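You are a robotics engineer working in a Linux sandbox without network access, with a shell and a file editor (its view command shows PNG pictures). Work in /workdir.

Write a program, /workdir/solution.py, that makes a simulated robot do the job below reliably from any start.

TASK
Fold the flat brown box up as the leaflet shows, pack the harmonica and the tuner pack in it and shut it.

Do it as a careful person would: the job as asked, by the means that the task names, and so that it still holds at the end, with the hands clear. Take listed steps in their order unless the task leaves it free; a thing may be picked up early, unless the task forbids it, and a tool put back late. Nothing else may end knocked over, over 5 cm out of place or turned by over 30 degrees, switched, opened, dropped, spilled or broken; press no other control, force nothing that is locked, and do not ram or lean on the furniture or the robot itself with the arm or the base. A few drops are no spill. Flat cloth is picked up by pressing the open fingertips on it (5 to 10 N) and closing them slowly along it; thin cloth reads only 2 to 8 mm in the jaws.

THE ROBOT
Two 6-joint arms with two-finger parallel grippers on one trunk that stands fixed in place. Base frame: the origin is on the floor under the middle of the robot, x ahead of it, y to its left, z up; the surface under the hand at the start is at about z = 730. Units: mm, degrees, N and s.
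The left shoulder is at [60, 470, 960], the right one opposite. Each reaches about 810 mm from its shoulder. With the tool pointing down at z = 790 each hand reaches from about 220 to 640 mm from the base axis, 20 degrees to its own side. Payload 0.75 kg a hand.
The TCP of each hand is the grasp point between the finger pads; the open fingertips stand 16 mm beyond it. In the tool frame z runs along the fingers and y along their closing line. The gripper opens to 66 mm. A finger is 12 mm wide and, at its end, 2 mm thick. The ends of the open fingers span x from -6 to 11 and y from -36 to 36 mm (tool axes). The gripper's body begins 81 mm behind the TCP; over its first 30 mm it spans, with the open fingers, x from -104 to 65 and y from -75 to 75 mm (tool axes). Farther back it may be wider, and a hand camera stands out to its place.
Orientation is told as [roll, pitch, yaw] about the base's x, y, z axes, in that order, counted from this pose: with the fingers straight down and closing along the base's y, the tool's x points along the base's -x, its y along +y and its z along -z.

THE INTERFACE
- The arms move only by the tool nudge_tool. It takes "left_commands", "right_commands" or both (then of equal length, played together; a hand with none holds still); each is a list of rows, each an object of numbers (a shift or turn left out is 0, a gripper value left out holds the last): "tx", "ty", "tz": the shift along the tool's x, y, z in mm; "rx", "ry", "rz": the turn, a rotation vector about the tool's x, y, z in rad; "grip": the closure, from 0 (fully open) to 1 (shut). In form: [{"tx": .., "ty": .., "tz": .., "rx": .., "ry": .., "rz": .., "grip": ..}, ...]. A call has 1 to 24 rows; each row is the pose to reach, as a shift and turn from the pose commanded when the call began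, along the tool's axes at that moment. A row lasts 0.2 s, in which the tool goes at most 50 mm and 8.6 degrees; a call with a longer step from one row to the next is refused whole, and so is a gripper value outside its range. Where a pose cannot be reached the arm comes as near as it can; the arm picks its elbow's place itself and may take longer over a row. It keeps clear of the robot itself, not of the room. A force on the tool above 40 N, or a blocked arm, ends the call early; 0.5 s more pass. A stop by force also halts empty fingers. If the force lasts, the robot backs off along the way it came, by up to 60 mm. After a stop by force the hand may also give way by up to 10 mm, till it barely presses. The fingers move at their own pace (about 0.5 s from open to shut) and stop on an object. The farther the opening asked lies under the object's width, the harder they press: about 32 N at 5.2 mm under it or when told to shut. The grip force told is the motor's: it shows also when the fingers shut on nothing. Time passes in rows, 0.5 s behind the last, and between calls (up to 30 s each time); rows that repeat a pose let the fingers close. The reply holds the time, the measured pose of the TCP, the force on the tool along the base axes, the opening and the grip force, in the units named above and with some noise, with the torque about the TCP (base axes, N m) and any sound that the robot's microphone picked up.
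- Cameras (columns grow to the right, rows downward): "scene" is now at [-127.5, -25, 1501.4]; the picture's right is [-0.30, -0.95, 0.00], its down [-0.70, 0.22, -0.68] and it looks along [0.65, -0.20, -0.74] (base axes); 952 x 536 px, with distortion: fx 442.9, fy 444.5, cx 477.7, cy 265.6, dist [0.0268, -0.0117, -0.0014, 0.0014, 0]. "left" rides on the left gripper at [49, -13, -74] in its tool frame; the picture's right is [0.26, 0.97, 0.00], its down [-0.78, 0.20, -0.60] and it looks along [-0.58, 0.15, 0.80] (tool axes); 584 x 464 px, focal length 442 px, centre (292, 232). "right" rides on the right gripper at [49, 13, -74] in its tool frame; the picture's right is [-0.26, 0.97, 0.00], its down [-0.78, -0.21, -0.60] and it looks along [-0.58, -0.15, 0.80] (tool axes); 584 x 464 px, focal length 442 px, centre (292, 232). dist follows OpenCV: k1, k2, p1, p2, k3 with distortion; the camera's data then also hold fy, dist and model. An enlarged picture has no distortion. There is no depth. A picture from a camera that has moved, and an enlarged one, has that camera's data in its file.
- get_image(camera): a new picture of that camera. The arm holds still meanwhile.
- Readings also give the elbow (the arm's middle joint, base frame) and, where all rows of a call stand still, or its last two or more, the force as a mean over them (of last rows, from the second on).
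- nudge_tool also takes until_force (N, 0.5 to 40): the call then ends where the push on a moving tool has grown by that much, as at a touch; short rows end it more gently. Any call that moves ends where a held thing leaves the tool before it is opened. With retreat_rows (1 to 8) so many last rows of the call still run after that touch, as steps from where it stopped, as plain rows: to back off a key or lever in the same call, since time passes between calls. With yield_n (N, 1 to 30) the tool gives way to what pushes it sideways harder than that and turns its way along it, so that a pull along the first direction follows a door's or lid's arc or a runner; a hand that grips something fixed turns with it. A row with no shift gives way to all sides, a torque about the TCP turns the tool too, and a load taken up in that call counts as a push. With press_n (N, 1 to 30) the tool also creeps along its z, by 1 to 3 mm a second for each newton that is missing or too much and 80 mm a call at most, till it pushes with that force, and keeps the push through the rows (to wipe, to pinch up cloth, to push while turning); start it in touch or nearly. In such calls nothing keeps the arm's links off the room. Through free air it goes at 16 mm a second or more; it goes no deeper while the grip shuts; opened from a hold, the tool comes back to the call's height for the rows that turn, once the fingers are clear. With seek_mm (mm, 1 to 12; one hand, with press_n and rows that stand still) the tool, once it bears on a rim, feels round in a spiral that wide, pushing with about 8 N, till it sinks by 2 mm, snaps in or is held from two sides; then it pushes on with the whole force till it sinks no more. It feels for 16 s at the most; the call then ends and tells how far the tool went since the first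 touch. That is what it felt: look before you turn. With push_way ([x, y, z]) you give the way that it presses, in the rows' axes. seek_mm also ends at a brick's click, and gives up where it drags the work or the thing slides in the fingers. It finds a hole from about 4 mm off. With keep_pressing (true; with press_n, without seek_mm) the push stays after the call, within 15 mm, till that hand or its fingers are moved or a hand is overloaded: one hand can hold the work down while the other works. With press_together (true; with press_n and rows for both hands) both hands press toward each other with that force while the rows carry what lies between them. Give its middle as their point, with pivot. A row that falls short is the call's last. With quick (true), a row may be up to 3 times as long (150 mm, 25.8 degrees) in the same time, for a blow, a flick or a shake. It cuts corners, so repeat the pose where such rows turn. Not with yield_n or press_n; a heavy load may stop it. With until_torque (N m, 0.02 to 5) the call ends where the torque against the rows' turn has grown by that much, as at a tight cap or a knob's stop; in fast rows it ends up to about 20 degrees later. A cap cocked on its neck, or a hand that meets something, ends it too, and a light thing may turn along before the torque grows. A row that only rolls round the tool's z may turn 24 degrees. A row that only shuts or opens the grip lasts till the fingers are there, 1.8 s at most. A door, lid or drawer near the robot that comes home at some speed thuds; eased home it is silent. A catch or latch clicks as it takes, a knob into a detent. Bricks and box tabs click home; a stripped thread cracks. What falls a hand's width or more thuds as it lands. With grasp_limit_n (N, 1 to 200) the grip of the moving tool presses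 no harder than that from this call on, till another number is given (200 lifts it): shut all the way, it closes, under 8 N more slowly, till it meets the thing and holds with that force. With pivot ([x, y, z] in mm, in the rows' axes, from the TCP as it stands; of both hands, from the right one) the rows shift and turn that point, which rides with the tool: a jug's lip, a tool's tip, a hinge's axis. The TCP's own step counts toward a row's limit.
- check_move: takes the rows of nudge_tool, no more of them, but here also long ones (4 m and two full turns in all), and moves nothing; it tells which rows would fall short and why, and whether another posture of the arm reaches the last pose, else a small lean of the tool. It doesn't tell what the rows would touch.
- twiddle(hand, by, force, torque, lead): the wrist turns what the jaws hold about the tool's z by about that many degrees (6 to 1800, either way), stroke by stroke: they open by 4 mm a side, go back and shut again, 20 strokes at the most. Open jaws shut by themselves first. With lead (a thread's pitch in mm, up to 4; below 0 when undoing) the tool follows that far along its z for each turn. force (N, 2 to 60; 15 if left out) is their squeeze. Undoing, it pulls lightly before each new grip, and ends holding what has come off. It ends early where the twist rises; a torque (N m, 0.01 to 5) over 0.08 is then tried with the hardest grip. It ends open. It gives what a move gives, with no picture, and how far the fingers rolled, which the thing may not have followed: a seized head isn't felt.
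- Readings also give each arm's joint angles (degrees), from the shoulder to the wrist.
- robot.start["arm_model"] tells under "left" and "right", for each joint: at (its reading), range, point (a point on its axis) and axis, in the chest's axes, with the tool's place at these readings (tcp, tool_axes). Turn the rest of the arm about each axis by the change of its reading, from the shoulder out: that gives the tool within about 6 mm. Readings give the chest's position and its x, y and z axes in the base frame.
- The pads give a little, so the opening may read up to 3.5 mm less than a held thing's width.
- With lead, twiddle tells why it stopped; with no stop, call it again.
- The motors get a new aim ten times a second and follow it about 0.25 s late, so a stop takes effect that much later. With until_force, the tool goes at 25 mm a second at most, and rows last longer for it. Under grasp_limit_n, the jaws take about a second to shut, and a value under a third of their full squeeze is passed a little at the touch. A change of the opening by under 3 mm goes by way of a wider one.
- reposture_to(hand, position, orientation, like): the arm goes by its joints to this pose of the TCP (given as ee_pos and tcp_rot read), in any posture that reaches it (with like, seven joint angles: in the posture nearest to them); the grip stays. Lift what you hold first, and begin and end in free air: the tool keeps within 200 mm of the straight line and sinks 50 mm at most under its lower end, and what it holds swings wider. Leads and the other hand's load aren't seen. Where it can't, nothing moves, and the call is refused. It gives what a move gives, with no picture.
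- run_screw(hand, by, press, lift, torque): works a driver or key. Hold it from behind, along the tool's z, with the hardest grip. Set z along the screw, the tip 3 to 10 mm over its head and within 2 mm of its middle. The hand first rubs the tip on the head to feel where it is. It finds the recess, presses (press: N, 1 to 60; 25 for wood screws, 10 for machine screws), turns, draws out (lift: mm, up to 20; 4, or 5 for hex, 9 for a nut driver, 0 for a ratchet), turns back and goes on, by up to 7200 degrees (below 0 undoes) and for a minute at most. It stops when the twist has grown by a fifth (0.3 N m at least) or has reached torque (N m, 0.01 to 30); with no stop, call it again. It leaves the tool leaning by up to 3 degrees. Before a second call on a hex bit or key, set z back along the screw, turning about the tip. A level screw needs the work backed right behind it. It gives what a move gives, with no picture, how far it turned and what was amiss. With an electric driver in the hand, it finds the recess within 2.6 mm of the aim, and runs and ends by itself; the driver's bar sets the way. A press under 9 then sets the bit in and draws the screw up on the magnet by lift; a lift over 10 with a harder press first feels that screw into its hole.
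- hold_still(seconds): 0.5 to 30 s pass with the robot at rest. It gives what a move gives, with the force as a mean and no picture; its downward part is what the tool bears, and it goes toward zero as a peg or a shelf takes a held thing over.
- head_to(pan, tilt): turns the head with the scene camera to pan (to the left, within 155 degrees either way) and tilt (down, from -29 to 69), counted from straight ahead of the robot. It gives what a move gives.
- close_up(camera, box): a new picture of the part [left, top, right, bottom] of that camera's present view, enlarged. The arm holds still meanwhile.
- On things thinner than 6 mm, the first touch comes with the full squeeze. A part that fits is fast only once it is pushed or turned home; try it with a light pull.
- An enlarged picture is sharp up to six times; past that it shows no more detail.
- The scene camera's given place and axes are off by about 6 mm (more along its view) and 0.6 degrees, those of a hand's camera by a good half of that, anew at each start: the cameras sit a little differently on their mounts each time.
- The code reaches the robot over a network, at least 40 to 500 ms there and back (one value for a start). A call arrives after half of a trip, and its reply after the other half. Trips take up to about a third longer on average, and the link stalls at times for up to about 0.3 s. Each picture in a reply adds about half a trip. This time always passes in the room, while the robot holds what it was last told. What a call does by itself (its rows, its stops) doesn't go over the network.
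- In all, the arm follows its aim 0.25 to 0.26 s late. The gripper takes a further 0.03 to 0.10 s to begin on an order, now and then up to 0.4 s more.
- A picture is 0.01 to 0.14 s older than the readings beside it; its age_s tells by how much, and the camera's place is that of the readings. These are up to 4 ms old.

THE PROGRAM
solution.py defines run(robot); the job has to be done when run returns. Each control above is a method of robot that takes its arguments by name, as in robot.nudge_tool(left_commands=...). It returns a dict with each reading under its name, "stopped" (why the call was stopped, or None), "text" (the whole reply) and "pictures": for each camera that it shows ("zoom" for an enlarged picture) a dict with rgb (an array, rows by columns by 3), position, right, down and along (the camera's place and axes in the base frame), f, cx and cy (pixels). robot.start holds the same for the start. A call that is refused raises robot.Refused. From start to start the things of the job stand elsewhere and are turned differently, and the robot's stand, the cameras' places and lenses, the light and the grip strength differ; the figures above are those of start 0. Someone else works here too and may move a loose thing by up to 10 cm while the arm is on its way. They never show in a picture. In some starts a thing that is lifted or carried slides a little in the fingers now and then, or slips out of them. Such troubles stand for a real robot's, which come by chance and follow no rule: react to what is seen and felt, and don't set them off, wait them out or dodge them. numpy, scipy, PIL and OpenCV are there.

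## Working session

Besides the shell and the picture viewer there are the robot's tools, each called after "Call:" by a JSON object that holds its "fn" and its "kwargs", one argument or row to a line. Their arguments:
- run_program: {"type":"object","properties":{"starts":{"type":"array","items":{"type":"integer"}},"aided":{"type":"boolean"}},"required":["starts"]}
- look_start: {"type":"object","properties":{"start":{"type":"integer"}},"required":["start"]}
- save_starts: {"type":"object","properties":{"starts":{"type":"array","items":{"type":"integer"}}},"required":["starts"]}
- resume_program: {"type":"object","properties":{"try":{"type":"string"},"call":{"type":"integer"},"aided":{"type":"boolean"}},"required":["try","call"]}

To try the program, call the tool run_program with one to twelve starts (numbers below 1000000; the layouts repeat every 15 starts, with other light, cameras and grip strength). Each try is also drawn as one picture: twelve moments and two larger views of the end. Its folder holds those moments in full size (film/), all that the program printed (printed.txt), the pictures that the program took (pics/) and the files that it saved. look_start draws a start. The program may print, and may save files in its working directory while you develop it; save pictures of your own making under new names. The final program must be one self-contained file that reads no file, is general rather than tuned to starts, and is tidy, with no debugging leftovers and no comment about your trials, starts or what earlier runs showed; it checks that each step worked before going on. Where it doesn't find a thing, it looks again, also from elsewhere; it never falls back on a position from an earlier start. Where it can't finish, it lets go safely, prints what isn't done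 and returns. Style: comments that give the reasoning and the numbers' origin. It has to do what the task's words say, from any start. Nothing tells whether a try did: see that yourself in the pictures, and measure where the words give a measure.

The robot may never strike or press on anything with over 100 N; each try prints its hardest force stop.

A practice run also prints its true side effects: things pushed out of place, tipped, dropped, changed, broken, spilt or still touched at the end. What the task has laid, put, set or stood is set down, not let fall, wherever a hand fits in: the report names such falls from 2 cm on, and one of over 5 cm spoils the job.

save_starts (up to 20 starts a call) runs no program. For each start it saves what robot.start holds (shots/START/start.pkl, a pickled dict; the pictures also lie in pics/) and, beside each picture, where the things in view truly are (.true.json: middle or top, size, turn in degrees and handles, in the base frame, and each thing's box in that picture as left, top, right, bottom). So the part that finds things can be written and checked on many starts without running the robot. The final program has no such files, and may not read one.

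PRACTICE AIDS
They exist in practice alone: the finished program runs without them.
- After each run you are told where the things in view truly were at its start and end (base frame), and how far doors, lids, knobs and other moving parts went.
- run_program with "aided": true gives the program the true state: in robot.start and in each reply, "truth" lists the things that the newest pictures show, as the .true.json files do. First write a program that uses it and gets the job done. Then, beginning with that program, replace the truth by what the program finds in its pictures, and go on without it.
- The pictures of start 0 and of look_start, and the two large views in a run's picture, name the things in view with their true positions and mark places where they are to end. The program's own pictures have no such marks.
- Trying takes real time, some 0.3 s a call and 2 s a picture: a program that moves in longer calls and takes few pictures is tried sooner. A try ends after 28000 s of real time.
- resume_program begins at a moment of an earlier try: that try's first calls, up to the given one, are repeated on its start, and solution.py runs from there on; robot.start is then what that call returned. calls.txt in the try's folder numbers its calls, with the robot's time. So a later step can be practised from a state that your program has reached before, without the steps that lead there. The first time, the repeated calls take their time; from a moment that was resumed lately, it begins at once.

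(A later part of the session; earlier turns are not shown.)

```bash
cd /workdir && cat dev/devkit.py dev/main.py dev/env.py dev/ed.py dev/mc.py dev/vw.py dev/dry.py dev/dryall.sh dev/drymain.py; ls runs
```

```text
import pickle,copy,time
np.set_printoptions(precision=1,suppress=True,linewidth=170)
NAMES={'left side':('side',1),'right side':('side',-1),'left front ear':('front ear',1),'right front ear':('front ear',-1),'left back ear':('back ear',1),'right back ear':('back ear',-1),'left lid wing':('wing',1),'right lid wing':('wing',-1),'front wall':'front','wall top':'top','inner wall':'inner','back wall':'back','lid':'lid','lid flap':'flap','':'floor'}
def short(k): return k if isinstance(k,str) else k[0].replace('front ','f').replace('back ','b')+'+-'[k[1]<0]
class Dev: shown={}; n=0; tr={}; dry=False; gauge=None; log=[]; step=0; view=None; notes=None; fallback=True; sees=True; resume=None; stop=99
_call=Rig.call
def call(self,name,**k):
    r=_call(self,name,**k); Dev.n+=1
    for t in r.get('truth',[]):
        n=t['name'].replace('flat brown box','').strip(); Dev.tr[NAMES.get(n,n)]=(Dev.n,t)
    if r.get('stopped'): print('STOP',Dev.n,r['stopped'][:150])
    for l in r.get('text','').split('\n'):
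        if 'heard' in l.lower() or 'short' in l: print('   #',Dev.n,l[:200])
    return r
Rig.call=call
_view=Eyes.view
def view(self,camera,picture):
    v=Dev.view=_view(self,camera,picture); v.n=Dev.n; v.raw={k:x for k,x in picture.items() if k!='rgb'}; return v
Eyes.view=view
def say(*a): print(*a)
def note(o,x): Dev.notes=x
def record(kind,**k):
    v=Dev.view
    Dev.log.append(dict(kind=kind,step=Dev.step,n=v.n,camera=v.camera,raw=v.raw,arms=v.arms,pose=v.pose,gauge=Dev.gauge,truth={n:t for n,(c,t) in Dev.tr.items() if c==v.n},**k))
    pickle.dump(Dev.log,open('log.pkl','wb'))
def true_pose():
    k,t=Dev.tr['floor']; c=np.array(t['centre'][:2],float); yaw=t['yaw']%360-180; num=den=0
    for n,(kk,u) in Dev.tr.items():
        if kk==k and n in('lid','flap','inner','front','back'):
            d=np.array(u['centre'][:2])-c
            if abs(d[1])>60: num+=-d[0]*d[1]; den+=d[1]**2
    if den>2e4: yaw=np.clip(np.degrees(num/den),yaw-.5,yaw+.5)
    return np.r_[c,yaw]
def calibrated(job,agreed,views):
    if Dev.dry: return
    if 'floor' in Dev.tr: Dev.gauge=np.r_[job.box.p[:2],job.box.yaw]-true_pose()
    print('agree %.2f'%agreed,[int(m[5].sum()) for m in Dev.notes if not m[1]],'gauge',Dev.gauge,'board',job.board and (job.box.R.T@(job.board.p-job.box.p),round(job.board.yaw-job.box.yaw,1)))
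    pickle.dump([(v.camera,v.n,v.raw,v.arms) for v in views],open('survey.pkl','wb'))
def state(job):
    rig,box=job.rig,job.box; o=[]
    for h in HANDS:
        p,R=rig.tip(h); g=rig.arms[h].tip()[0]
        o.append('%s%s e%s F%s g%.0f'%(h[0].upper(),np.round(box.R.T@(p-box.p)).astype(int),np.round(p-g).astype(int),np.round(rig.reading[h+'_ft_force']).astype(int),rig.gap(h)))
    return ' '.join(o).replace('  ',' ').replace('[ ','[')
def changes(job):
    o=[]
    for n,(k,t) in Dev.tr.items():
        if 'now' in t and k==Dev.n and abs(t['now']-Dev.shown.get(n,0))>=2:
            Dev.shown[n]=t['now']; o.append('%s %.0f'%(short(n),t['now']))
    return ', '.join(o)
def off(job):
    if Dev.gauge is None or Dev.tr['floor'][0]!=Dev.n: return None
    return np.r_[job.box.p[:2],job.box.yaw]-true_pose()-Dev.gauge
def see(job,tag,at=(0,0,20),half=200):
    if Dev.dry or not (Dev.sees or tag=='trouble'): return
    job.eyes.scene(np.array([job.box.p+at]),half*.75)
    print('  %d %s:'%(Dev.n,tag),state(job),'|',off(job),Dev.tr['floor'][1]['tilt'] if Dev.tr else '',changes(job))
_look=Job.look
def look(job,*scans):
    if Dev.dry: return
    box=job.box; before=(box.p.copy(),box.yaw,dict(box.angles)); t0=time.time(); r=_look(job,*scans)
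    record('look',before=before,scans=scans,locked=set(job.locked),after=(box.p.copy(),box.yaw,dict(box.angles)))
    e=off(job); bad={}
    for n,(k,t) in Dev.tr.items():
        if k==Dev.n and 'now' in t and n not in job.locked and abs(t['now']-box.angles[n])>(3 if n in('back','lid') else 7): bad[n]=t['now']
    print(' %d look moved %s err %s'%(Dev.n,np.r_[box.R.T@(box.p-before[0])][:2],e),' '.join('%s=%.0f'%(short(s[0]),box.angles[s[0]]) for s in scans),'|',changes(job),
          ('| WRONG '+' '.join('%s %.0f/%.0f'%(short(n),box.angles[n],a) for n,a in bad.items())) if bad else '')
    if Dev.fallback:
        if e is not None and (np.abs(e[:2]).max()>2.5 or abs(e[2])>1.3): print('   POSE FROM TRUTH'); box.put(*(true_pose()+Dev.gauge))
        box.angles.update({n:a for n,a in bad.items() if box.angles[n] or abs(a)>10 or n in [s[0] for s in scans]})
    return r
Job.look=look
def checked_item(job,name,place):
    if Dev.dry: t=Dev.T[name]; Dev.items.pop(name[:5],0); return np.r_[t['centre'][:2],t['yaw']]
    record('item',name=name,board=(job.board.p,job.board.yaw))
    if name not in Dev.tr: print(' %d item'%Dev.n,name,place); return place
    k,t=Dev.tr[name]; true=np.r_[t['centre'][:2],t['yaw']]+Dev.gauge
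    e=None if place is None else np.r_[place[:2]-true[:2],(place[2]-true[2]+90)%180-90]
    print(' %d item'%Dev.n,name,Dev.view.camera,'err',e,'res',sorted(round(f[0],1) for f in Dev.notes)[:4],'in box',job.box.R.T@(np.r_[true[:2],t['centre'][2]]-job.box.p),t['yaw'],t['tilt'],'' if k==Dev.n else 'old')
    return true if Dev.fallback and (e is None or np.abs(e).max()>6) else place
def stage(what,job):
    Dev.step=[s[0] for s in job.steps()].index(what)
    if Dev.dry: return Dev.stage('%d'%Dev.step)
    d=dict(arms={h:a.__dict__ for h,a in job.rig.arms.items()},box=job.box.__dict__,job={k:getattr(v,'__dict__',v) for k,v in job.__dict__.items() if k not in('rig','box','eyes')},
           errors=job.eyes.errors,dev={k:getattr(Dev,k) for k in('n','tr','gauge','shown')})
    pickle.dump(d,open('state_%d.pkl'%Dev.step,'wb')); print('== %d %s: call %d t %.0f'%(Dev.step,what,Dev.n,job.rig.reading['t']))
def resumed(job,steps):
    if Dev.resume is None: return steps[Dev.dry:Dev.stop]
    run,k=Dev.resume; d=pickle.load(open('/workdir/runs/%s/state_%d.pkl'%(run,k),'rb')); job.box.__dict__.update(d['box']); job.__dict__.update(d['job'])
    job.board=Box(0,0,0); job.board.__dict__.update(d['job']['board']); job.eyes.errors=d['errors']
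    for h,a in d['arms'].items(): job.rig.arms[h].__dict__.update(a)
    d['dev']['n']+=Dev.n
    for kk,v in d['dev'].items(): setattr(Dev,kk,v)
    return steps[k:Dev.stop]
def run(robot):
    job=Job(robot); Dev.job=job; job.survey(); rig=job.rig; box=job.box
    for (sl,Rl),(sr,Rr) in ((((0,60),leaning('left',22)),((0,-150),leaning('right',40))),(((50,100),spatula('left',30)),((70,-150),turn(Y,-12)@leaning('right',28)))):
        def w(z): return dict(left=[box.way([*sl,CARD+lowest(Rl,0)+z],Rl,0,pace=5 if z<20 else FAST)],right=[box.way([*sr,CARD+lowest(Rr,0)+z],Rr,0,pace=5 if z<20 else FAST)])
        rig.move(settle=True,**w(20)); o={h:[] for h in HANDS}
        for z in(6,3,0,-3,-6,-9):
            try: rig.move(**w(z))
            except Trouble: break
            for h,R in zip(HANDS,(Rl,Rr)): o[h].append('%.1f/%.0f'%(rig.tip(h)[0][2]-BOARD_TOP-CARD-lowest(R,0),rig.reading[h+'_ft_force'][2]))
        for h in HANDS: print(h[0],' '.join(o[h]))
        rig.move(**w(20))
import sys,glob,json,pickle,time,os
exec(''.join(open(f).read() for f in sorted(glob.glob('/workdir/src/[a-y]_*.py'))))
np.set_printoptions(precision=2,suppress=True,linewidth=170)
from PIL import Image
def pic(path):
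    d=json.load(open(path[:-3]+'json')); d['rgb']=np.array(Image.open(path).convert('RGB')); return d
def draw(view,uv,found=None,ok=None,fl=None,im=None,s=1):
    im=view.rgb.astype(np.uint8).copy() if im is None else im
    if s!=1 and im.shape[0]==view.rgb.shape[0]: im=cv2.resize(im,None,fx=s,fy=s,interpolation=cv2.INTER_CUBIC)
    for i,q in enumerate(uv):
        c=(255,0,0) if ok is not None and not ok[i] else (0,255,255) if fl is not None and fl[i] else (0,255,0)
        if np.abs(q).max()<5000: cv2.circle(im,tuple(int(v) for v in (q+.5)*s),2,c,-1)
    return im
def note(*a): pass
def pics_of(run):
    run='/workdir/runs/'+run
    calls=[int(l.split()[0]) for l in open(run+'/calls.txt') if l.split() and l.split()[-1] in('close_up','get_image')]
    fs=sorted((f for f in glob.glob(run+'/pics/*.png') if not os.path.basename(f).startswith('000_')),key=lambda f:int(os.path.basename(f).split('_')[0]))
    return dict(zip(calls[-len(fs):],fs))
def logs(run):
    P=pics_of(run)
    for l in pickle.load(open('/workdir/runs/'+run+'/log.pkl','rb')):
        if l['n'] not in P: continue
        v=View(l['camera'],dict(l['raw'],rgb=np.array(Image.open(P[l['n']]).convert('RGB'))),l['arms']); v.pose=l['pose']; l['view']=v; l['run']=run
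        yield l
def mont(ims,cols,w,names=None,ar=.565):
    out=[]
    for i,im in enumerate(ims):
        h=int(w*ar); s=min(w/im.shape[1],h/im.shape[0]); im=cv2.resize(im,None,fx=s,fy=s,interpolation=cv2.INTER_AREA if s<1 else cv2.INTER_CUBIC)
        c=np.zeros((h,w,3),np.uint8); c[:min(h,im.shape[0]),:min(w,im.shape[1])]=im[:h,:w]
        if names: cv2.putText(c,str(names[i]),(4,16),0,0.55,(255,255,0),2)
        out.append(c)
    while len(out)%cols: out.append(np.zeros_like(out[0]))
    Image.fromarray(np.vstack([np.hstack(out[i:i+cols]) for i in range(0,len(out),cols)])).save('/workdir/pics/m.png')
class F:
    def __init__(s,p): s.p='/workdir/'+p; s.s=open(s.p).read()
    def sub(s,a,b,cnt=1):
        assert a in s.s,a
        s.s=s.s.replace(a,b) if cnt==0 else s.s.replace(a,b,cnt)
    def between(s,a,b,new):
        i=s.s.index(a); j=s.s.index(b,i) if b else len(s.s); s.s=s.s[:i]+new+s.s[j:]
    def __enter__(s): return s
    def __exit__(s,t,*a):
        if t is None: open(s.p,'w').write(s.s)
exec(open('/workdir/dev/env.py').read())
# mc.py cols width run call call ... [run call ...]
ims=[];names=[]
for a in sys.argv[3:]:
    if '_' in a: run=a; P=pics_of(a)
    else: ims.append(np.array(Image.open(P[int(a)]).convert('RGB'))); names.append(run[4:]+' '+a)
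mont(ims,int(sys.argv[1]),int(sys.argv[2]),names,.62)
exec(open('/workdir/dev/env.py').read())
# vw.py run call ... : draws the outline at the true angles, or the item masks
ims=[];names=[]
for a in sys.argv[3:]:
    if '_' in a: L={l['n']:l for l in logs(a)}; continue
    l=L[int(a)]; v=l['view']; names.append(a)
    if l['kind']=='look':
        b=Box(*l['after'][0][:2],l['after'][1]); b.angles.update(l['after'][2]); b.angles.update({n:t['now'] for n,t in l['truth'].items() if 'now' in t})
        o=Outline(b,v); uv,al,nr=v.project(*o.pieces(b)); s=v.scale(b.p); f,ok=v.find(uv,al,nr,o.fluted,2*s,.8*s)
        ims.append(draw(v,uv,f,ok,o.fluted))
    else:
        rgb = cv2.GaussianBlur(v.rgb, (0, 0), 1); level = rgb.sum(2)
        red, green, blue = np.moveaxis(rgb / np.median(rgb[level < np.percentile(level, 35)], 0), 2, 0)
        m=(blue > 1.6) & (red < 1.25 * blue) if l['name']=='harmonica' else (red > 1.3) & (green < 0.7 * red) & (blue < 0.45 * red)
        im=v.rgb.astype(np.uint8).copy(); cv2.drawContours(im,cv2.findContours(m.astype(np.uint8),cv2.RETR_EXTERNAL,cv2.CHAIN_APPROX_SIMPLE)[0],-1,(0,255,0),1); ims.append(im)
mont(ims,int(sys.argv[1]),int(sys.argv[2]),names,.6)
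"""offline dry run: reach and collisions.  usage: dry.py layouts [verbose]"""
import sys,pickle,glob,json,os
from scipy.spatial import cKDTree
src=''.join(open(f).read() for f in sorted(glob.glob('/workdir/src/[a-y]_*.py')))+open('/workdir/dev/devkit.py').read()
exec(src)
Dev.dry=True
def cuboid(x,y,z,st=5):
    g=np.meshgrid(*[np.linspace(a,b,int(abs(b-a)/st)+2) for a,b in(x,y,z)],indexing='ij')
    m=np.zeros(g[0].shape,bool); m[[0,-1]]=m[:,[0,-1]]=m[:,:,[0,-1]]=True
    return np.stack([a[m] for a in g],1)
def parts(h,gap):
    s=HANDS[h]; f=np.concatenate([finger(w,gap).reshape(2,5,-1,3)[:,:,::3].reshape(-1,3) for w in(1,-1)])
    root=np.concatenate([cuboid((-24,26),(w*(gap/2+6),w*(gap/2+27)),(-72,-33)) for w in(1,-1)])-TIP
    return dict(finger=f,root=root,rail=cuboid((-20,20),(-76,76),(-100,-72))-TIP,cam=cuboid((40,65),(-s*26,0),(-94,-71))-TIP,
                d405=np.concatenate([cuboid((-110,-62),(-22,22),(-137,-93)),cuboid((-62,-20),(-15,15),(-130,-105))])-TIP,body=cuboid((-30,30),(-35,35),(-215,-100),8)-TIP)
def seg(P,a,b):
    t=np.clip((P-a)@(b-a)/((b-a)@(b-a)+1e-9),0,1); return np.linalg.norm(P-a-t[:,None]*(b-a),axis=1)
def prism(P,poly,z0=0,z1=3):
    a=np.array(poly,float); lo,hi=a.min(0)-25,a.max(0)+25
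    P=P[(P[:,0]>lo[0])&(P[:,0]<hi[0])&(P[:,1]>lo[1])&(P[:,1]<hi[1])&(P[:,2]>z0-25)&(P[:,2]<z1+25)]
    if not len(P): return 25
    d=np.min([seg(P[:,:2],u,v) for u,v in zip(a,np.roll(a,-1,0))],0); ins=inside(poly,P); dz=np.maximum(z0-P[:,2],P[:,2]-z1)
    out=np.where(ins,dz,np.hypot(d,np.maximum(dz,0))).min()
    deep=ins&(dz<0.5)
    if deep.any() and z1-z0<4:
        near=ins&(np.abs(P[:,2]-1.5)<12)
        return min(out,-min(d[deep].max(),max(P[near,2].max()-z0,0),max(z1-P[near,2].min(),0)))
    return out
class Fake:
    def __init__(s,k): s.start=pickle.load(open('/workdir/shots/%d/start.pkl'%k,'rb'))
    def __getattr__(s,n):
        def f(**k):
            Dev.t+=k.get('seconds',.5); return {'text':''}
        return f
REP={}; pinch={'left':1,'right':1}
def warn(k,v,lim):
    if v<lim: k=(Dev.tag,)+k; REP[k]=min(REP.get(k,1e9),v)
def check(job,poses,ang,G,moving):
    box=job.box; clouds={}
    for h,(p,R,gap) in poses.items():
        q=inverse(h,p-R@TIP,R)
        if q is None: warn((h,'UNREACHABLE'),-1,0); continue
        warn((h,'reach'),605.9-np.linalg.norm(p-R@TIP-HAND*R[:,2]-shoulder(h)),12)
        warn((h,'q1'),70-q[1],3); warn((h,'q3'),175-abs(q[3]),8); warn((h,'q4hi'),126-q[4],5); warn((h,'q4lo'),q[4],15); warn((h,'q5'),175-abs(q[5]),8); warn((h,'q2'),178-q[2],8)
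        if h in Dev.q: warn((h,'jump'),-np.abs(q-Dev.q[h]).max(),-25)
        Dev.q[h]=q
        c={n:p+P@R.T for n,P in parts(h,gap).items()}
        pts=forward(h,q)[2]; t=np.linspace(0,1,25)[:,None]
        c['arm']=np.concatenate([pts[2]+(pts[4]-pts[2])*t+d*26 for d in(X,-X,Y,-Y,Z,-Z)]); clouds[h]=c
        Dev.log.append((Dev.tag,h,q))
        if h not in moving and not ang: continue
        for n,P in c.items():
            warn((h,n,'plate'),np.hypot(np.maximum(P[:,0]-180,0),np.maximum(P[:,2]-833,0)).min(),8)
            B=(P-Dev.board[0])@Dev.board[1]
            warn((h,n,'board'),prism(B,mirrored([(165,-430),(165,430)]),-8,0),-1.5 if n=='finger' else 4)
            warn((h,n,'table'),P[:,2].min()-730,0 if n=='finger' else 4)
            for nm,(pp,RR,sz) in Dev.items.items():
                warn((h,n,nm),prism((P-pp)@RR,mirrored([(sz[0]/2,-sz[1]/2),(sz[0]/2,sz[1]/2)]),-sz[2]/2,sz[2]/2),4)
            m=(B[:,1]<225)&(P[:,2]<985); warn((h,n,'leaflet'),(205+(P[m,2]-730)*.68-B[m,0]).min(initial=99)*.82,6)
            L=((P-box.p)@box.R-G[1])@G[0]
            for k in PANELS:
                Rp,pp=box.fold(k,ang)
                if n=='finger' and gap<1 and (k in('front','inner','top','flap') or k[0] in('side','front ear','wing')) and pinch.get(h): continue
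                warn((h,n,short(k)),prism((L-pp)@Rp,PANELS[k][3]),-2 if n=='finger' else 3)
    C=job.box.p+(np.concatenate([np.c_[P,np.zeros(len(P))]@box.fold(k,ang)[0].T+box.fold(k,ang)[1] for k in('flap','inner',('wing',1),('wing',-1)) for o in [np.array(PANELS[k][3],float)] for P in [np.concatenate([np.linspace(a,b,12) for a,b in zip(o,np.roll(o,-1,0))])]])@G[0].T+G[1])@box.R.T
    for nm,(pp,RR,sz) in Dev.items.items(): warn(('card',nm),prism((C-pp)@RR,mirrored([(sz[0]/2,-sz[1]/2),(sz[0]/2,sz[1]/2)]),-sz[2]/2,sz[2]/2),8)
    if len(clouds)==2:
        for n,P in clouds['left'].items():
            T=cKDTree(P)
            for m,Q in clouds['right'].items():
                warn(('hands',n,m),T.query(Q,distance_upper_bound=30)[0].min(),15)
I=(np.eye(3),np.zeros(3))
def move(self,settle=False,carrying=False,**ways):
    job=Dev.job; seqs={}
    for h,ws in ways.items():
        a=self.arms[h]; rows=[]; prev=Dev.prev.get(h)
        for w in ws:
            try: r=a.plan([w])
            except Trouble: warn((h,'UNREACHABLE'),-1,0); continue
            A=getattr(w,'angles',None); G=getattr(w,'tilt',None) or I
            for i,(q,g,F) in enumerate(r):
                f=(i+1)/len(r); ang={}
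                if A is not None:
                    P=prev if prev is not None else {}
                    ang={k:P.get(k,job.box.angles[k])*(1-f)+v*f for k,v in A.items()}
                rows.append((a.tip(q)+(g,),ang,G,i==len(r)-1 or G is I))
            a.q,a.gap,a.force=r[-1]; prev=A
        Dev.prev[h]=prev; seqs[h]=rows
    seqs={h:r for h,r in seqs.items() if r}
    if not seqs: return
    n=max(map(len,seqs.values())); Dev.t+=n*.2+.7*(1+n//24)
    for i in range(n):
        poses={h:a.tip()+(a.gap,) for h,a in self.arms.items()}; ang={}; G=I; ok=True
        for h,r in seqs.items():
            poses[h],a,g,o=r[min(i,len(r)-1)]; ang.update(a); ok&=o
            if g is not I: G=g
        if not Dev.on: Dev.q={}
        if ok and Dev.on: check(job,poses,ang,G,seqs)
Rig.move=move
def init(s,rig): s.rig=rig
Eyes.__init__=init; Eyes.scene=Eyes.hand=lambda *a:None
find_item=lambda *a:None
_init=Job.__init__
def jinit(s,robot):
    _init(s,robot); Dev.job=s; t=Dev.T['flat brown box']; s.box=Box(t['centre'][0],t['centre'][1],t['yaw']%360-180); s.board=Box(*s.box.p[:2],s.box.yaw)
Job.__init__=jinit
_send=Job.roll_front
Job.roll_front=lambda s:_send(s) or True
Rig.joints=lambda s,h:s.arms[h].q
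Rig.gap=lambda s,h:s.arms[h].gap
if __name__=='__main__':
  only=sys.argv[2].split(',') if len(sys.argv)>2 else None
  def stg(t): Dev.tag=t; Dev.on=only is None or t in only
  Dev.stage=staticmethod(stg)
  for k in eval('[%s]'%sys.argv[1]):
    T={}
    for f in glob.glob(f'/workdir/shots/{k}/pics/*.true.json'):
        d=json.load(open(f)); d=d if isinstance(d,list) else d.get('things',d)
        for t in d: T[t['name']]=t
    Dev.T=T; rb=Fake(k); rb.start['truth']=list(T.values())
    b=T['black work board']; Dev.board=(np.r_[b['centre'][:2],738.],turn(Z,b['yaw']+90)); Dev.leaf=b['centre'][0]+235
    Dev.items={n[:5]:(np.array(T[n]['centre']),turn(Z,T[n]['yaw']),T[n]['size']) for n in('harmonica','tuner pack')}
    Dev.t=0; Dev.log=[]; Dev.prev={}; Dev.q={}; stg("start"); REP.clear()
    try: run(rb)
    except Trouble as e: print('TROUBLE',Dev.tag,e)
    print('layout',k,'time %.0f'%Dev.t)
    tags={}
    for kk,v in REP.items(): tags.setdefault(kk[0],[]).append('%s %.0f'%('/'.join(x[0].upper() if x in HANDS else x for x in kk[1:]),v))
    for t,v in tags.items(): print('  ',t+':',', '.join(v))
    if os.environ.get('Q'):
        for t in dict.fromkeys(l[0] for l in Dev.log):
            for h in HANDS:
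                q=np.array([l[2] for l in Dev.log if l[0]==t and l[1]==h])
                if len(q) and np.ptp(q,axis=0).max()>1: print('     ',t,h,q.min(0).round(),q.max(0).round())
cd /workdir; (python3 dev/dry.py 0,1,2,3,4,5,6 $1 > /tmp/a.txt 2>&1 & python3 dev/dry.py 7,8,9,10,11,12,13,14 $1 > /tmp/b.txt 2>&1; wait); cat /tmp/a.txt /tmp/b.txt | python3 dev/drysum.py
def run(robot):
    job=begin(robot); stage('survey')
    for l,r in POSES: job.rig.move(left=[job.gaze('left',*l)],right=[job.gaze('right',*r)])
POSES=((((70, 130), spatula("left", 35)), ((70, -270), spatula("right", 40))),
                            (((-80, 130), leaning("left", 25, -X)), ((-70, -160), leaning("right", 8))),
                            (((60, 110), spatula("left", 0)), ((80, -150), spatula("right", 10))),
                            (((-70, 110), leaning("left", 12)), ((-80, -270), leaning("right", 25, X))))
002_start0
003_start0
004_start0
004_start4
005_start0
006_start0
007_start0
008_start0
009_start0
010_start0
011_start0
012_start0
013_start0
014_start0
015_start0
016_start0
017_start0
018_start0
019_start0
020_start0
021_start0
022_start0
023_start0
024_start0
025_start0
026_start0
027_start0
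028_start0
029_start0
030_start0
031_start0
032_start0
033_start0
034_start0
035_start0
036_start0
037_start0
037_start5
037_start9
038_start0
038_start10
038_start13
038_start5
039_start0
039_start21
039_start37
```

View /workdir/start0/pics/000_scene.png

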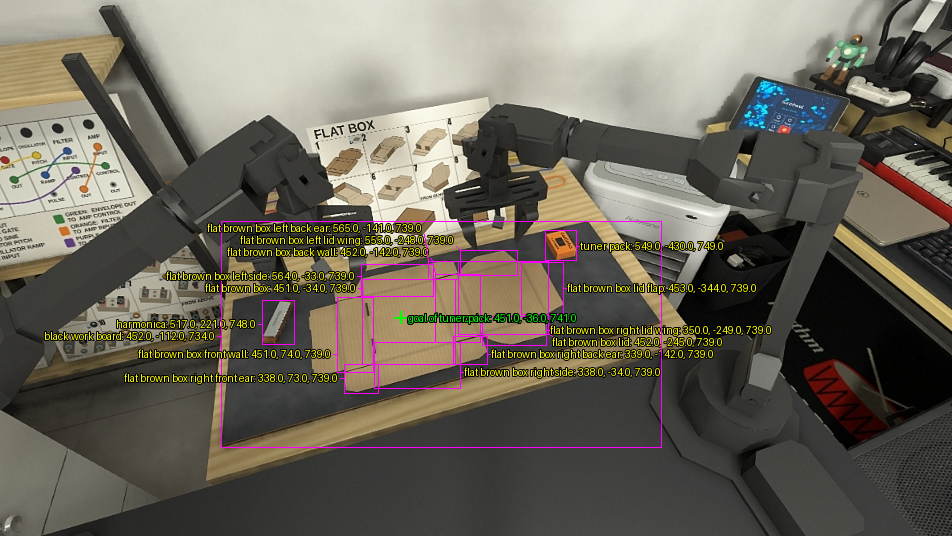

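```bash
cd /workdir && ls runs/038_start13 runs/038_start13/film && tail -60 runs/038_start13/printed.txt | cut -c1-230
```

```text
runs/038_start13:
calls.txt
film
film.png
log.pkl
pics
printed.txt
solution.py
state_0.pkl
state_1.pkl
state_10.pkl
state_11.pkl
state_12.pkl
state_13.pkl
state_14.pkl
state_15.pkl
state_16.pkl
state_17.pkl
state_18.pkl
state_19.pkl
state_2.pkl
state_20.pkl
state_3.pkl
state_4.pkl
state_5.pkl
state_6.pkl
state_7.pkl
state_8.pkl
state_9.pkl
survey.pkl

runs/038_start13/film:
00_0s.png
01_21s.png
02_43s.png
03_66s.png
04_96s.png
05_119s.png
06_155s.png
07_188s.png
08_243s.png
09_304s.png
10_357s.png
11_437s.png
   # 79 heard: click, click
  80 rocked: L[-40 79 13] e[2 0 -1] F[-4 5 3] g9 R[38 -10  6] e[1 1 0] F[1 1 23] g0 | [ 0.9 -1.  -0.1] 0 top 80, inner 101
 82 look moved [0.2 0.2] err [ 1.1 -0.8 -0.1]  |  
== 9 fold the far back ear in: call 82 t 185
  89 ear held: L[-43 81 14] e[-1 2 -2] F[4 -4 9] g8 R[78 -37 27] e[2 3 1] F[-6 -3 0] g19 | [ 3.1 -2.8  0.2] 0 bear+ 163
 91 look moved [-2.7  2.6] err [ 0.5 -0.1 -0.2] bear+=91 | bear+ 92 
== 10 fold the near back ear in: call 91 t 206
  97 ear held: L[-40 80 13] e[-1 5 -3] F[2 -1 10] g8 R[-74 -43 25] e[3 -3 -1] F[-2 -3 1] g19 | [-2.5 -4.1 -1.8] 0 bear- 158, side- 91
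 99 look moved [2.7 4.1] err [ 0.4 -0.1 -0. ] bear-=-1 | bear- 89 | WRONG bear- -1/89
== 11 raise the back wall: call 99 t 223
  104 lifted: L[-88  5 46] e[-1 0 -1] F[2 -4 -2] g2 R[-19 -323  44] e[1 2 -2] F[0 0 1] g66 | [ 0.1 -2.1 -0.4] 6 back -2
 108 look moved [-0.   4.7] err [ 0.9 -1.3 -0.2] back=7 | lid 4 | WRONG lid 0/4
  110 lid creased: L[-2 9 3] e[-3 0 -2] F[2 -2 28] g66 R[-17 25 226] e[3 -4 -2] F[-4 -6 0] g66 | [ 0.9 -1.3 -0.4] 0 back 90, lid 29, flap 2
 115 look moved [-0.3  0.5] err [ 0.6 -0.9 -0.3] back=34 | back 37 
== 12 bend the far wing: call 115 t 260
  118 wing rolled: L[-2 9 3] e[-3 0 -2] F[1 0 27] g66 R[70 -183 139] e[-1 0 1] F[4 4 -4] g2 | [ 0.6 -0.9 -0.3] 0 lid 8, wing+ 117
 121 look moved [-0.2 -0.1] err [ 0.3 -0.9 -0.3] back=35 wing+=62 |  
== 13 bend the near wing: call 121 t 274
  124 wing rolled: L[-2 9 3] e[-3 0 -2] F[1 1 28] g66 R[-67 -186 138] e[4 -2 1] F[-2 -3 2] g2 | [ 1.3 -0.9 -0.3] 0 wing- 118, flap -4
 127 look moved [-0.3  0.4] err [ 1.  -0.5 -0.2] back=37 wing-=61 | flap -1 
== 14 bend the flap: call 127 t 290
  129 at flap: L[-2 9 3] e[-3 0 -2] F[0 0 28] g66 R[-26 -249 157] e[-1 3 1] F[1 0 2] g66 | [ 1.  -0.5 -0.3] 0 
  131 flap rolled: L[-2 9 3] e[-3 0 -2] F[2 -1 27] g66 R[-25 -240 124] e[0 3 0] F[-8 -6 1] g2 | [ 1.  -0.5 -0.3] 0 wing- 62, lid 12, flap 101
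 134 look moved [ 0.2 -0.2] err [ 0.3 -0.7 -0.2] back=33 flap=53 | back 32, flap 52 
== 15 fold the far wing in: call 134 t 305
  137 lid down: L[-2 9 3] e[-3 1 -2] F[0 0 29] g66 R[45 -223  29] e[-1 2 0] F[4 0 2] g65 | [ 1.3 -0.7 -0.1] 0 lid 3, wing+ 105
  140 wing flat: L[-2 9 3] e[-3 1 -2] F[0 -2 28] g66 R[19 -226  6] e[-1 -1 0] F[2 -2 23] g64 | [ 1.3 -0.7  0. ] 0 lid -0, wing+ 168
 143 look moved [-0.4  0.1] err [ 0.9 -0.6 -0.3] back=4 wing+=97 | lid 3, wing+ 97 | WRONG lid 0/3
== 16 fold the near wing in: call 143 t 325
  146 lid down: L[-2 9 3] e[-3 1 -2] F[1 -1 28] g66 R[-45 -225  28] e[0 0 -1] F[-3 -1 2] g65 | [ 0.9 -1.6 -0.3] 0 wing- 99
  149 wing flat: L[-2 10 3] e[-3 1 -2] F[0 0 28] g66 R[-22 -226  6] e[-3 -1 0] F[-8 -6 21] g64 | [ 0.9 -1.6 -0.4] 0 wing- 165, lid -0
 152 look moved [0.2 0.1] err [ 0.1 -1.5 -0.3] back=4 wing-=95 | wing- 95, lid 3 
== 17 pack the harmonica: call 152 t 342
 155 item harmonica scene err None res [np.float64(5.0), np.float64(5.2), np.float64(15.0), np.float64(37.5)] in box [ 70.1 327.4  10. ] 177.0 0 
 157 item harmonica left err None res [np.float64(4.5), np.float64(4.5), np.float64(4.5), np.float64(8.2)] in box [ 13.9 313.3  10. ] 177.0 0 
  159 holds harmonica: L[70 326  4] e[0 -2 0] F[-1 0 2] g0 R[-53 -236  99] e[0 1 3] F[1 1 -1] g66 | [ 0.1 -1.5 -0.3] 0 back 2
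  161 carries harmonica: L[34 0 22] e[0 0 1] F[1 -1 2] g0 R[-53 -236 100] e[1 1 3] F[1 0 -1] g66 | [ 0.1 -1.5 -0.3] 0 
 163 item harmonica left err None res [np.float64(5.6), np.float64(5.6), np.float64(6.4), np.float64(6.4)] in box [ 12.9 313.3  10. ] 178.0 0 
 164 look moved [2.2 0.1] err [ 0.3 -0.3 -0.2] back=4 |  | WRONG lid 0/4
== 18 pack the tuner pack: call 164 t 370
 166 item tuner pack scene err None res [np.float64(7.4), np.float64(9.2), np.float64(10.0)] in box [ 110.2 -392.2   11. ] -121.0 0 
 168 item tuner pack right err None res [np.float64(3.1), np.float64(5.1), np.float64(7.2)] in box [ 110.2 -392.2   11. ] -121.0 0 
  170 holds tuner pack: L[-12 195 101] e[-2 1 3] F[4 -2 -2] g0 R[111 -391  6] e[0 1 1] F[-2 0 3] g47 | [ 0.3 -0.3 -0.2] 0 
  172 carries tuner pack: L[-12 196 101] e[-2 1 4] F[2 -1 -2] g0 R[-23  4 27] e[1 4 5] F[0 0 1] g47 | [ 0.3 -0.3 -0.1] 0 
 174 item tuner pack right err None res [np.float64(6.0), np.float64(6.2), np.float64(7.8)] in box [-24.3   4.7  14. ] -90.0 0 
 175 look moved [0. 0.] err [ 0.4 -0.3  0.1] back=4 |  
== 19 stand the lid up: call 175 t 392
  178 at lid: L[-12 89 20] e[-2 2 -1] F[-2 2 3] g0 R[-21 -293  26] e[-1 -2 -1] F[-3 0 5] g65 | [ 0.4 -0.3 -0.1] 0 
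  180 under lid: L[-11 89 20] e[-1 1 -1] F[-2 2 2] g0 R[-17 -259  27] e[3 -7 -1] F[-2 -4 6] g65 | [ 0.4 -0.3 -0.1] 0 
  182 lid over: L[-10 88 20] e[0 1 -1] F[-2 1 2] g0 R[-18 41 162] e[2 -2 -2] F[-4 -4 1] g65 | [ 0.4 -2.3  0.1] 0 back 90, lid 51
== 20 shut the lid: call 182 t 408
  184 upper on: L[-10 88 20] e[0 1 -1] F[0 2 1] g0 R[4 -17 114] e[4 -2 1] F[-5 -4 2] g65 | [ 0.4 -2.3  0.1] 0 
  186 slid: L[-9 88 19] e[1 1 -1] F[-1 1 1] g0 R[4 -77 70] e[4 1 6] F[5 2 0] g65 | [ 0.4 -2.3  0.1] 0 lid 45
  188 lid 64: L[-9 89 20] e[1 2 -1] F[0 2 2] g0 R[3 -62 62] e[4 -1 2] F[0 0 4] g56 | [ 0.4 -2.3  0.1] 0 lid 60
  190 before flap: L[-13 125 80] e[-3 0 0] F[-1 0 -3] g0 R[3 -62 61] e[3 -1 1] F[1 0 4] g56 | [ 0.4 -2.3  0.1] 0 
  192 flap in: L[-10 68 65] e[0 -1 0] F[3 3 -2] g0 R[3 -62 62] e[3 -1 3] F[-2 -7 11] g56 | [ 0.4 -3.3  0.1] 0 lid 57, flap 95
  194 lid 80: L[-10 71 61] e[0 2 -4] F[0 5 -5] g0 R[5 -60 60] e[5 -1 12] F[-6 -11 25] g60 | [-0.6 -6.3  0.1] 0 bear- 98, lid 61, flap 103, bear+ 98
  196 left off: L[-11 55 93] e[-1 0 0] F[-4 4 0] g0 R[0 -60 42] e[0 -1 -6] F[3 1 8] g60 | [ 0.4 -7.3 -0.4] 0 bear- 90, lid 85, flap 46, bear+ 92
  198 lid 90: L[-11 53 62] e[-1 -2 4] F[-2 1 12] g0 R[0 -60 41] e[0 -1 -4] F[-2 -3 3] g59 | [ 1.4 -7.3 -0.4] 0 lid 89, flap 12
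 201 look moved [-0.4  6. ] err [ 0.8 -1.3 -0.1] lid=72 | back 85, lid 71, flap 31 | WRONG flap 90/31
```

```bash
cd /workdir && export OMP_NUM_THREADS=1 && python3 dev/mc.py 3 620 038_start13 182 186 188 190 192 194 && cp pics/m.png pics/m1.png; ls pics | head -50
```

```text
all.png
m.png
m1.png
top.png
```

View /workdir/pics/m1.png

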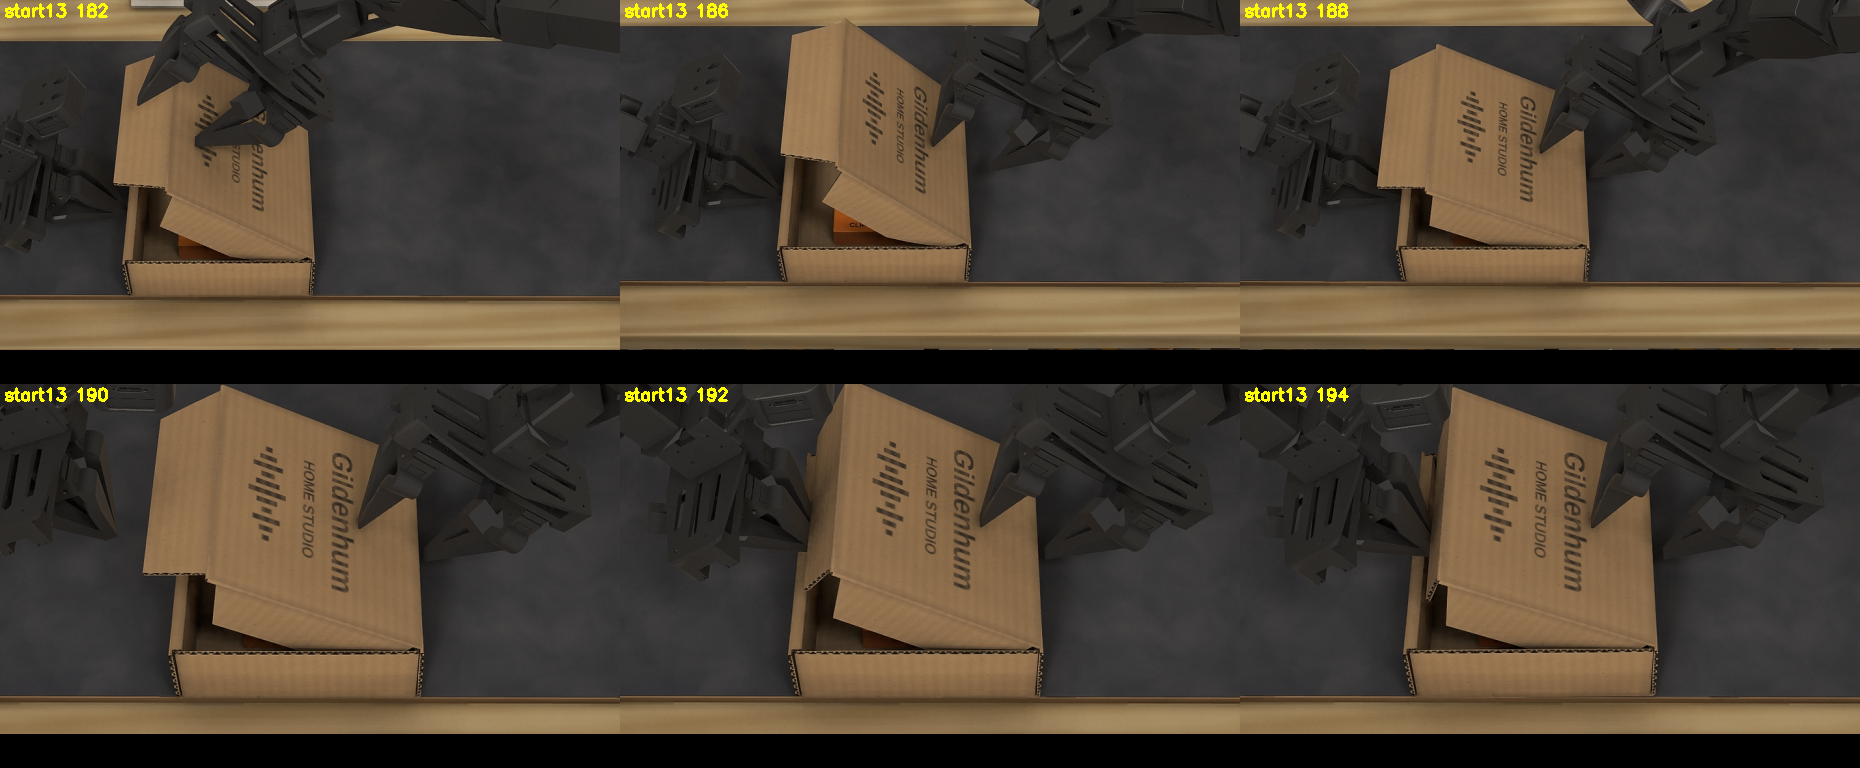

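```bash
cd /workdir && for r in 033 034 035 036; do echo == $r; tail -7 runs/${r}_start0/printed.txt | cut -c1-200; done; for r in 5 10 0; do echo == 038 $r; cat runs/038_start$r/printed.txt | cut -c1-220 | head -24; done; head -52 runs/038_start13/printed.txt | cut -c1-200
```

```text
== 033
133 234s at flap: L[-4 16 3] e[-1 0 -2] F[0 0 24] g66 R[-21 -111 235] e[4 -4 5] F[0 0 1] g66
       BOX [ 1 -7  1] yaw -1 tilt 0, lid -48, back 39
135 238s flap rolled: L[-4 16 3] e[-1 0 -2] F[0 -2 24] g66 R[-23 -249 115] e[2 3 0] F[1 1 1] g0
       BOX [ 1 -7  1] yaw -1 tilt 0, wing- 83
138 242s flap: L[-4 16 3] e[-1 0 -2] F[0 -2 25] g66 R[-25 -107 253] e[0 2 2] F[-4 -5 -2] g40
       BOX [ 1 -7  1] yaw -1 tilt 0
== saved flap call 138 t 241.5
== 034
141 230s lid down: L[-4 19 3] e[-1 1 -2] F[0 -1 25] g66 R[-44 -223  27] e[2 2 -2] F[-4 -1 2] g66
       BOX [0 0 1] yaw -0 tilt 0, wing- 105
144 235s wing flat: L[-3 19 2] e[0 1 -3] F[1 0 25] g66 R[-22 -223  7] e[-2 2 1] F[-18 -7 32] g64
       BOX [0 1 1] yaw -0 tilt 0, wing- 166
147 238s wing: L[-3 19 2] e[-1 1 -2] F[-1 2 26] g66 R[-50 -238  89] e[3 0 0] F[0 0 -3] g66
       BOX [0 1 1] yaw -0 tilt 0, wing- 94
== saved pressed call 147 t 237.5
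== 035
184 288s lid stands: L[-8 87 20] e[2 0 -1] F[0 1 0] g0 R[-18 -168 228] e[2 -4 3] F[1 1 -2] g65
       BOX [ 0 -1  1] yaw -1 tilt 0, lid 21
== saved stands call 184 t 288.0
STOP 186 stopped in row 6 (right hand): the force on the tool passed its limit at 40 N (the readings are from after the stop); the commanded pose is now the measured one
TROUBLE stopped in row 6 (right hand): the force on the tool passed its limit at 40 N (the readings are from after the stop); the commanded pose is now the measured one
187 290s trouble: L[7 100 19] e[17 12 -2] F[0 4 2] g0 R[15 -197  91] e[0 0 0] F[3 -3 0] g18
       BOX [13 13  2] yaw -2 tilt 0, lid 37, back 6, flap 27
== 036
       BOX [0 3 1] yaw 0 tilt 0, lid 82, back 87, flap 93
197 301s lid 90: L[-10 104 68] e[0 -1 0] F[4 -3 -3] g0 R[1 -61 38] e[1 -3 -3] F[-4 -4 14] g60
       BOX [0 3 1] yaw 0 tilt 0, lid 92, back 90, flap 88
200 303s let go: L[-10 104 68] e[0 -1 1] F[3 -2 -2] g0 R[6 -93 98] e[6 0 2] F[3 3 -2] g66
       BOX [0 3 1] yaw 0 tilt 0, lid 95, back 88, flap 85
202 309s shut: L[-10 104 69] e[0 -1 2] F[3 -2 -1] g0 R[5 -94 98] e[5 -1 2] F[3 3 -2] g66
       BOX [0 3 1] yaw 0 tilt 0
== 038 5
== 0 find the blank: call 2 t 1
blank (73, 119) [319.1 -23.9 738. ] 0.6972101361183375
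agree 0.96 [114, 49, 44, 24, 75, 34, 25, 121, 30, 106] gauge [-3.5 -1.7  0.2] board (array([-2.6, -0. ,  0. ]), np.float64(0.0))
== 1 slide it to the board's edge: call 16 t 14
goal 35 5.994931565892671
 19 look moved [-0.  -0.1] err [-0.  -0.1 -0. ]  |  
STOP 20 stopped in row 10 (left hand): the force on the tool passed its limit at 44 N (the readings are from after the stop); the commanded pose is now the me
TROUBLE slide it to the board's edge stopped in row 10 (left hand): the force on the tool passed its limit at 44 N (the readings are from after the stop); the commanded pose is now the measured one
  21 trouble: L[-87 160  3] e[0 0 0] F[-7 6 12] g0 R[-80 -304  3] e[0 0 0] F[4 -1 4] g0 | [-0.  -0.1 -0. ] 0 
== 038 10
== 0 find the blank: call 2 t 1
blank (79, 183) [428.5  86.6 738. ] 0.5048212645676123
agree 0.99 [159, 42, 45, 28, 88, 31, 24, 112, 28, 151] gauge [-1.  -0.5  0.2] board (array([-2.9, -0. ,  0. ]), np.float64(0.0))
== 1 slide it to the board's edge: call 16 t 16
goal 35 -6
 19 look moved [-0.1  0. ] err [-0.1  0.  -0. ]  |  
STOP 20 stopped in row 9 (right hand): the force on the tool passed its limit at 52 N (the readings are from after the stop); the commanded pose is now the me
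TROUBLE slide it to the board's edge stopped in row 9 (right hand): the force on the tool passed its limit at 52 N (the readings are from after the stop); the commanded pose is now the measured one
  21 trouble: L[-87 161  1] e[0 0 0] F[4 0 3] g0 R[-82 -304  1] e[0 0 0] F[-8 -6 20] g0 | [-0.1  0.  -0. ] 0 
== 038 0
== 0 find the blank: call 2 t 1
blank (83, 176) [447.2 -49.6 738. ] -0.006472271997317121
agree 1.00 [149, 40, 38, 26, 90, 36, 25, 105, 24, 158] gauge [-0.4  2.8  0.5] board (array([-2.7,  0. ,  0. ]), np.float64(-0.0))
== 1 slide it to the board's edge: call 16 t 15
goal -35 -6
 19 look moved [-0.3  0. ] err [-0.3  0.   0. ]  |  
 21 look moved [-1.6 -0.6] err [-0.3 -0.1 -0. ]  |  
== 2 start a side's crease: call 21 t 28
  24 beside: L[-114  61  4] e[0 1 -1] F[-1 3 1] g66 R[125 -47  0] e[-1 -2 -5] F[-2 -1 19] g0 | [-0.3 -0.1 -0. ] 0 
  27 tipped: L[-39 68 155] e[10 8 -1] F[-1 0 -1] g66 R[126 -47  2] e[0 -2 -3] F[-2 -2 19] g0 | [-25.3  -1.1   0.5] 42 back 10, side- 6, wing+ 4, side+ 33
 30 look moved [2.6 1.2] err [ 0.3 -0.9  0. ] side+=11 | back -0, side- 1, wing+ 1, side+ 10 
FAILED start a side's crease
  33 beside: L[-112  60  6] e[2 0 2] F[1 0 1] g66 R[126 -48  0] e[0 -3 -5] F[-4 -3 21] g0 | [ 0.3 -0.9  0.3] 4 side+ 4
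  36 tipped: L[-37 70 153] e[13 10 -3] F[-2 0 -2] g66 R[127 -48  2] e[1 -3 -3] F[-3 -1 24] g0 | [-24.7  -1.9   0.8] 42 back 10, side- 5, side+ 32
 39 look moved [1.2 2.1] err [ 0.6 -0.8  0.1] side+=10 | back 0, side- 1, side+ 10 
FAILED start a side's crease
  42 beside: L[-112  64  3] e[1 4 -2] F[-1 2 2] g66 R[125 -45  0] e[-1 0 -5] F[2 2 22] g0 | [ 0.6 -0.8  0.1] 2 side+ 2
  45 tipped: L[-40 69 153] e[9 9 -3] F[-2 -1 -3] g66 R[126 -45  2] e[0 0 -3] F[0 0 23] g0 | [-23.4  -0.8   0.8] 42 back 10, side- 5, wing+ 4, side+ 33
 48 look moved [0.4 1.4] err [-0.  -0.4  0. ] side+=11 | back 0, side- 1, wing+ 1, side+ 11 
FAILED start a side's crease
== 0 find the blank: call 2 t 1
blank (54, 143) [495.2  12.  738. ] 0.1216164525417293
agree 0.99 [127, 43, 42, 26, 86, 35, 28, 109, 27, 155] gauge [-4.9  2.2  0.8] board (array([-2.9,  0. ,  0. ]), np.float64(-0.0))
== 1 slide it to the board's edge: call 16 t 21
goal -65 -6
 18 look moved [-0.6 -0. ] err [-0.6 -0.   0. ]  |  
 20 look moved [-1.9 -0.6] err [ 0.2 -1.1 -0. ]  |  
== 2 start a side's crease: call 20 t 36
  23 beside: L[-112  60  4] e[1 0 0] F[0 1 2] g66 R[128 -45  5] e[2 0 -1] F[1 -2 24] g0 | [ 0.2 -1.1  0. ] 0 
  26 tipped: L[-43 65 154] e[6 5 -2] F[-4 1 -2] g66 R[129 -45  5] e[3 0 -1] F[0 0 21] g0 | [-22.8  -3.1   1.1] 41 side- 7, back 13, wing+ 5, side+ 40
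 29 look moved [2.  2.6] err [ 0.2 -0.5  0. ] side+=13 | side- 1, back 0, wing+ 1, side+ 13 
== 3 fold one side up: call 29 t 54
  32 beside side: L[-113  60  5] e[1 0 1] F[0 -1 0] g66 R[-1 -49  6] e[-1 1 -1] F[-4 -2 24] g0 | [ 0.2 -0.5 -0. ] 0 
  35 side held: L[-21 62 28] e[0 2 -5] F[-7 2 10] g66 R[2 -50  6] e[2 0 -1] F[0 -1 22] g0 | [-4.8  0.5  1.9] 0 fear- -25, bear- -24, side- 145
 37 look moved [ 5.6 -1.2] err [ 0.7 -0.9 -0.1] side-=85 | fear- -11, bear- -11, side- 86 
== 4 fold the other side up: call 37 t 78
  39 beside side: L[112 60  8] e[0 0 -2] F[-3 1 1] g66 R[-2 -49  6] e[2 0 0] F[0 0 23] g0 | [ 0.7 -0.9 -0.1] 0 
  42 side held: L[18 59 33] e[-3 -1 1] F[8 0 6] g66 R[-2 -48  6] e[2 0 0] F[-2 -1 24] g0 | [ 0.7 -0.9 -0.3] 0 fear+ -25, side+ 145, bear+ -25
 44 look moved [-0.7  0.3] err [-0.  -0.5  0. ] side+=0 | fear+ -10, side+ 86, bear+ -10 | WRONG fear+ -23/-10 side+ 0/86 bear+ -23/-10
== 5 fold one front ear in: call 44 t 100
  49 ear held: L[80 44 24] e[3 3 -2] F[-3 3 1] g19 R[-2 -48  6] e[2 1 0] F[0 -1 23] g0 | [-0.  -0.5  0. ] 0 fear+ 159
 51 look moved [0.  0.1] err [ 0.  -0.4 -0. ] fear+=89 | fear+ 90 
== 6 fold the other front ear in: call 51 t 115
  56 ear held: L[-79 43 23] e[-2 2 -2] F[-2 4 1] g19 R[-1 -49  6] e[2 0 0] F[0 0 22] g0 | [ 0.  -0.4 -0.1] 0 fear- 158, side- 90
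 58 look moved [ 0.3 -0.1] err [ 0.3 -0.6 -0.1] fear-=89 | fear- 89, side- 86 
== 7 raise the front wall: call 58 t 131
  62 lifted: L[-21 188 45] e[-2 0 -1] F[1 0 3] g66 R[-86 -4 62] e[3 2 1] F[4 5 -3] g2 | [-1.7  1.4  0.2] 7 side- 82, back 2
 66 look moved [ 2.5 -4.3] err [ 0.6  0.  -0. ] front=11 | top 5, inner 4, front 9, back 0 
  68 front up: L[-22 32 106] e[-2 -1 -3] F[-3 6 4] g66 R[38 -10  6] e[1 1 0] F[0 -1 24] g0 | [ 0.6  0.  -0.1] 0 fear- 92, top 27, inner 13, front 91, fear+ 94
 71 look moved [ 0.3 -0. ] err [ 0.9 -0.  -0.1] front=45 | fear- 89, top 11, inner 1, front 46, fear+ 90 
== 8 roll the front wall over and lock it: call 71 t 158
  73 behind: L[-43 199 41] e[-1 -2 0] F[-2 2 2] g58 R[38 -10  6] e[1 1 0] F[0 -1 24] g0 | [ 0.9 -0.  -0.1] 0 
  78 rocked: L[-40 79 13] e[2 0 -1] F[-4 5 2] g9 R[38 -10  6] e[1 1 0] F[0 1 23] g0 | [ 0.9 -1.  -0.1] 0 side- 89, top 77, inner 104, front 90, side+ 89
   # 79 heard: click, click
  80 rocked: L[-40 79 13] e[2 0 -1] F[-4 5 3] g9 R[38 -10  6] e[1 1 0] F[1 1 23] g0 | [ 0.9 -1.  -0.1] 0 top 80, inner 101
 82 look moved [0.2 0.2] err [ 1.1 -0.8 -0.1]  |  
== 9 fold the far back ear in: call 82 t 185
  89 ear held: L[-43 81 14] e[-1 2 -2] F[4 -4 9] g8 R[78 -37 27] e[2 3 1] F[-6 -3 0] g19 | [ 3.1 -2.8  0.2] 0 bear+ 163
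 91 look moved [-2.7  2.6] err [ 0.5 -0.1 -0.2] bear+=91 | bear+ 92 
== 10 fold the near back ear in: call 91 t 206
  97 ear held: L[-40 80 13] e[-1 5 -3] F[2 -1 10] g8 R[-74 -43 25] e[3 -3 -1] F[-2 -3 1] g19 | [-2.5 -4.1 -1.8] 0 bear- 158, side- 91
 99 look moved [2.7 4.1] err [ 0.4 -0.1 -0. ] bear-=-1 | bear- 89 | WRONG bear- -1/89
== 11 raise the back wall: call 99 t 223
  104 lifted: L[-88  5 46] e[-1 0 -1] F[2 -4 -2] g2 R[-19 -323  44] e[1 2 -2] F[0 0 1] g66 | [ 0.1 -2.1 -0.4] 6 back -2
 108 look moved [-0.   4.7] err [ 0.9 -1.3 -0.2] back=7 | lid 4 | WRONG lid 0/4
  110 lid creased: L[-2 9 3] e[-3 0 -2] F[2 -2 28] g66 R[-17 25 226] e[3 -4 -2] F[-4 -6 0] g66 | [ 0.9 -1.3 -0.4] 0 back 90, lid 29, flap 2
 115 look moved [-0.3  0.5] err [ 0.6 -0.9 -0.3] back=34 | back 37 
== 12 bend the far wing: call 115 t 260
  118 wing rolled: L[-2 9 3] e[-3 0 -2] F[1 0 27] g66 R[70 -183 139] e[-1 0 1] F[4 4 -4] g2 | [ 0.6 -0.9 -0.3] 0 lid 8, wing+ 117
 121 look moved [-0.2 -0.1] err [ 0.3 -0.9 -0.3] back=35 wing+=62 |  
== 13 bend the near wing: call 121 t 274
  124 wing rolled: L[-2 9 3] e[-3 0 -2] F[1 1 28] g66 R[-67 -186 138] e[4 -2 1] F[-2 -3 2] g2 | [ 1.3 -0.9 -0.3] 0 wing- 118, flap -4
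```

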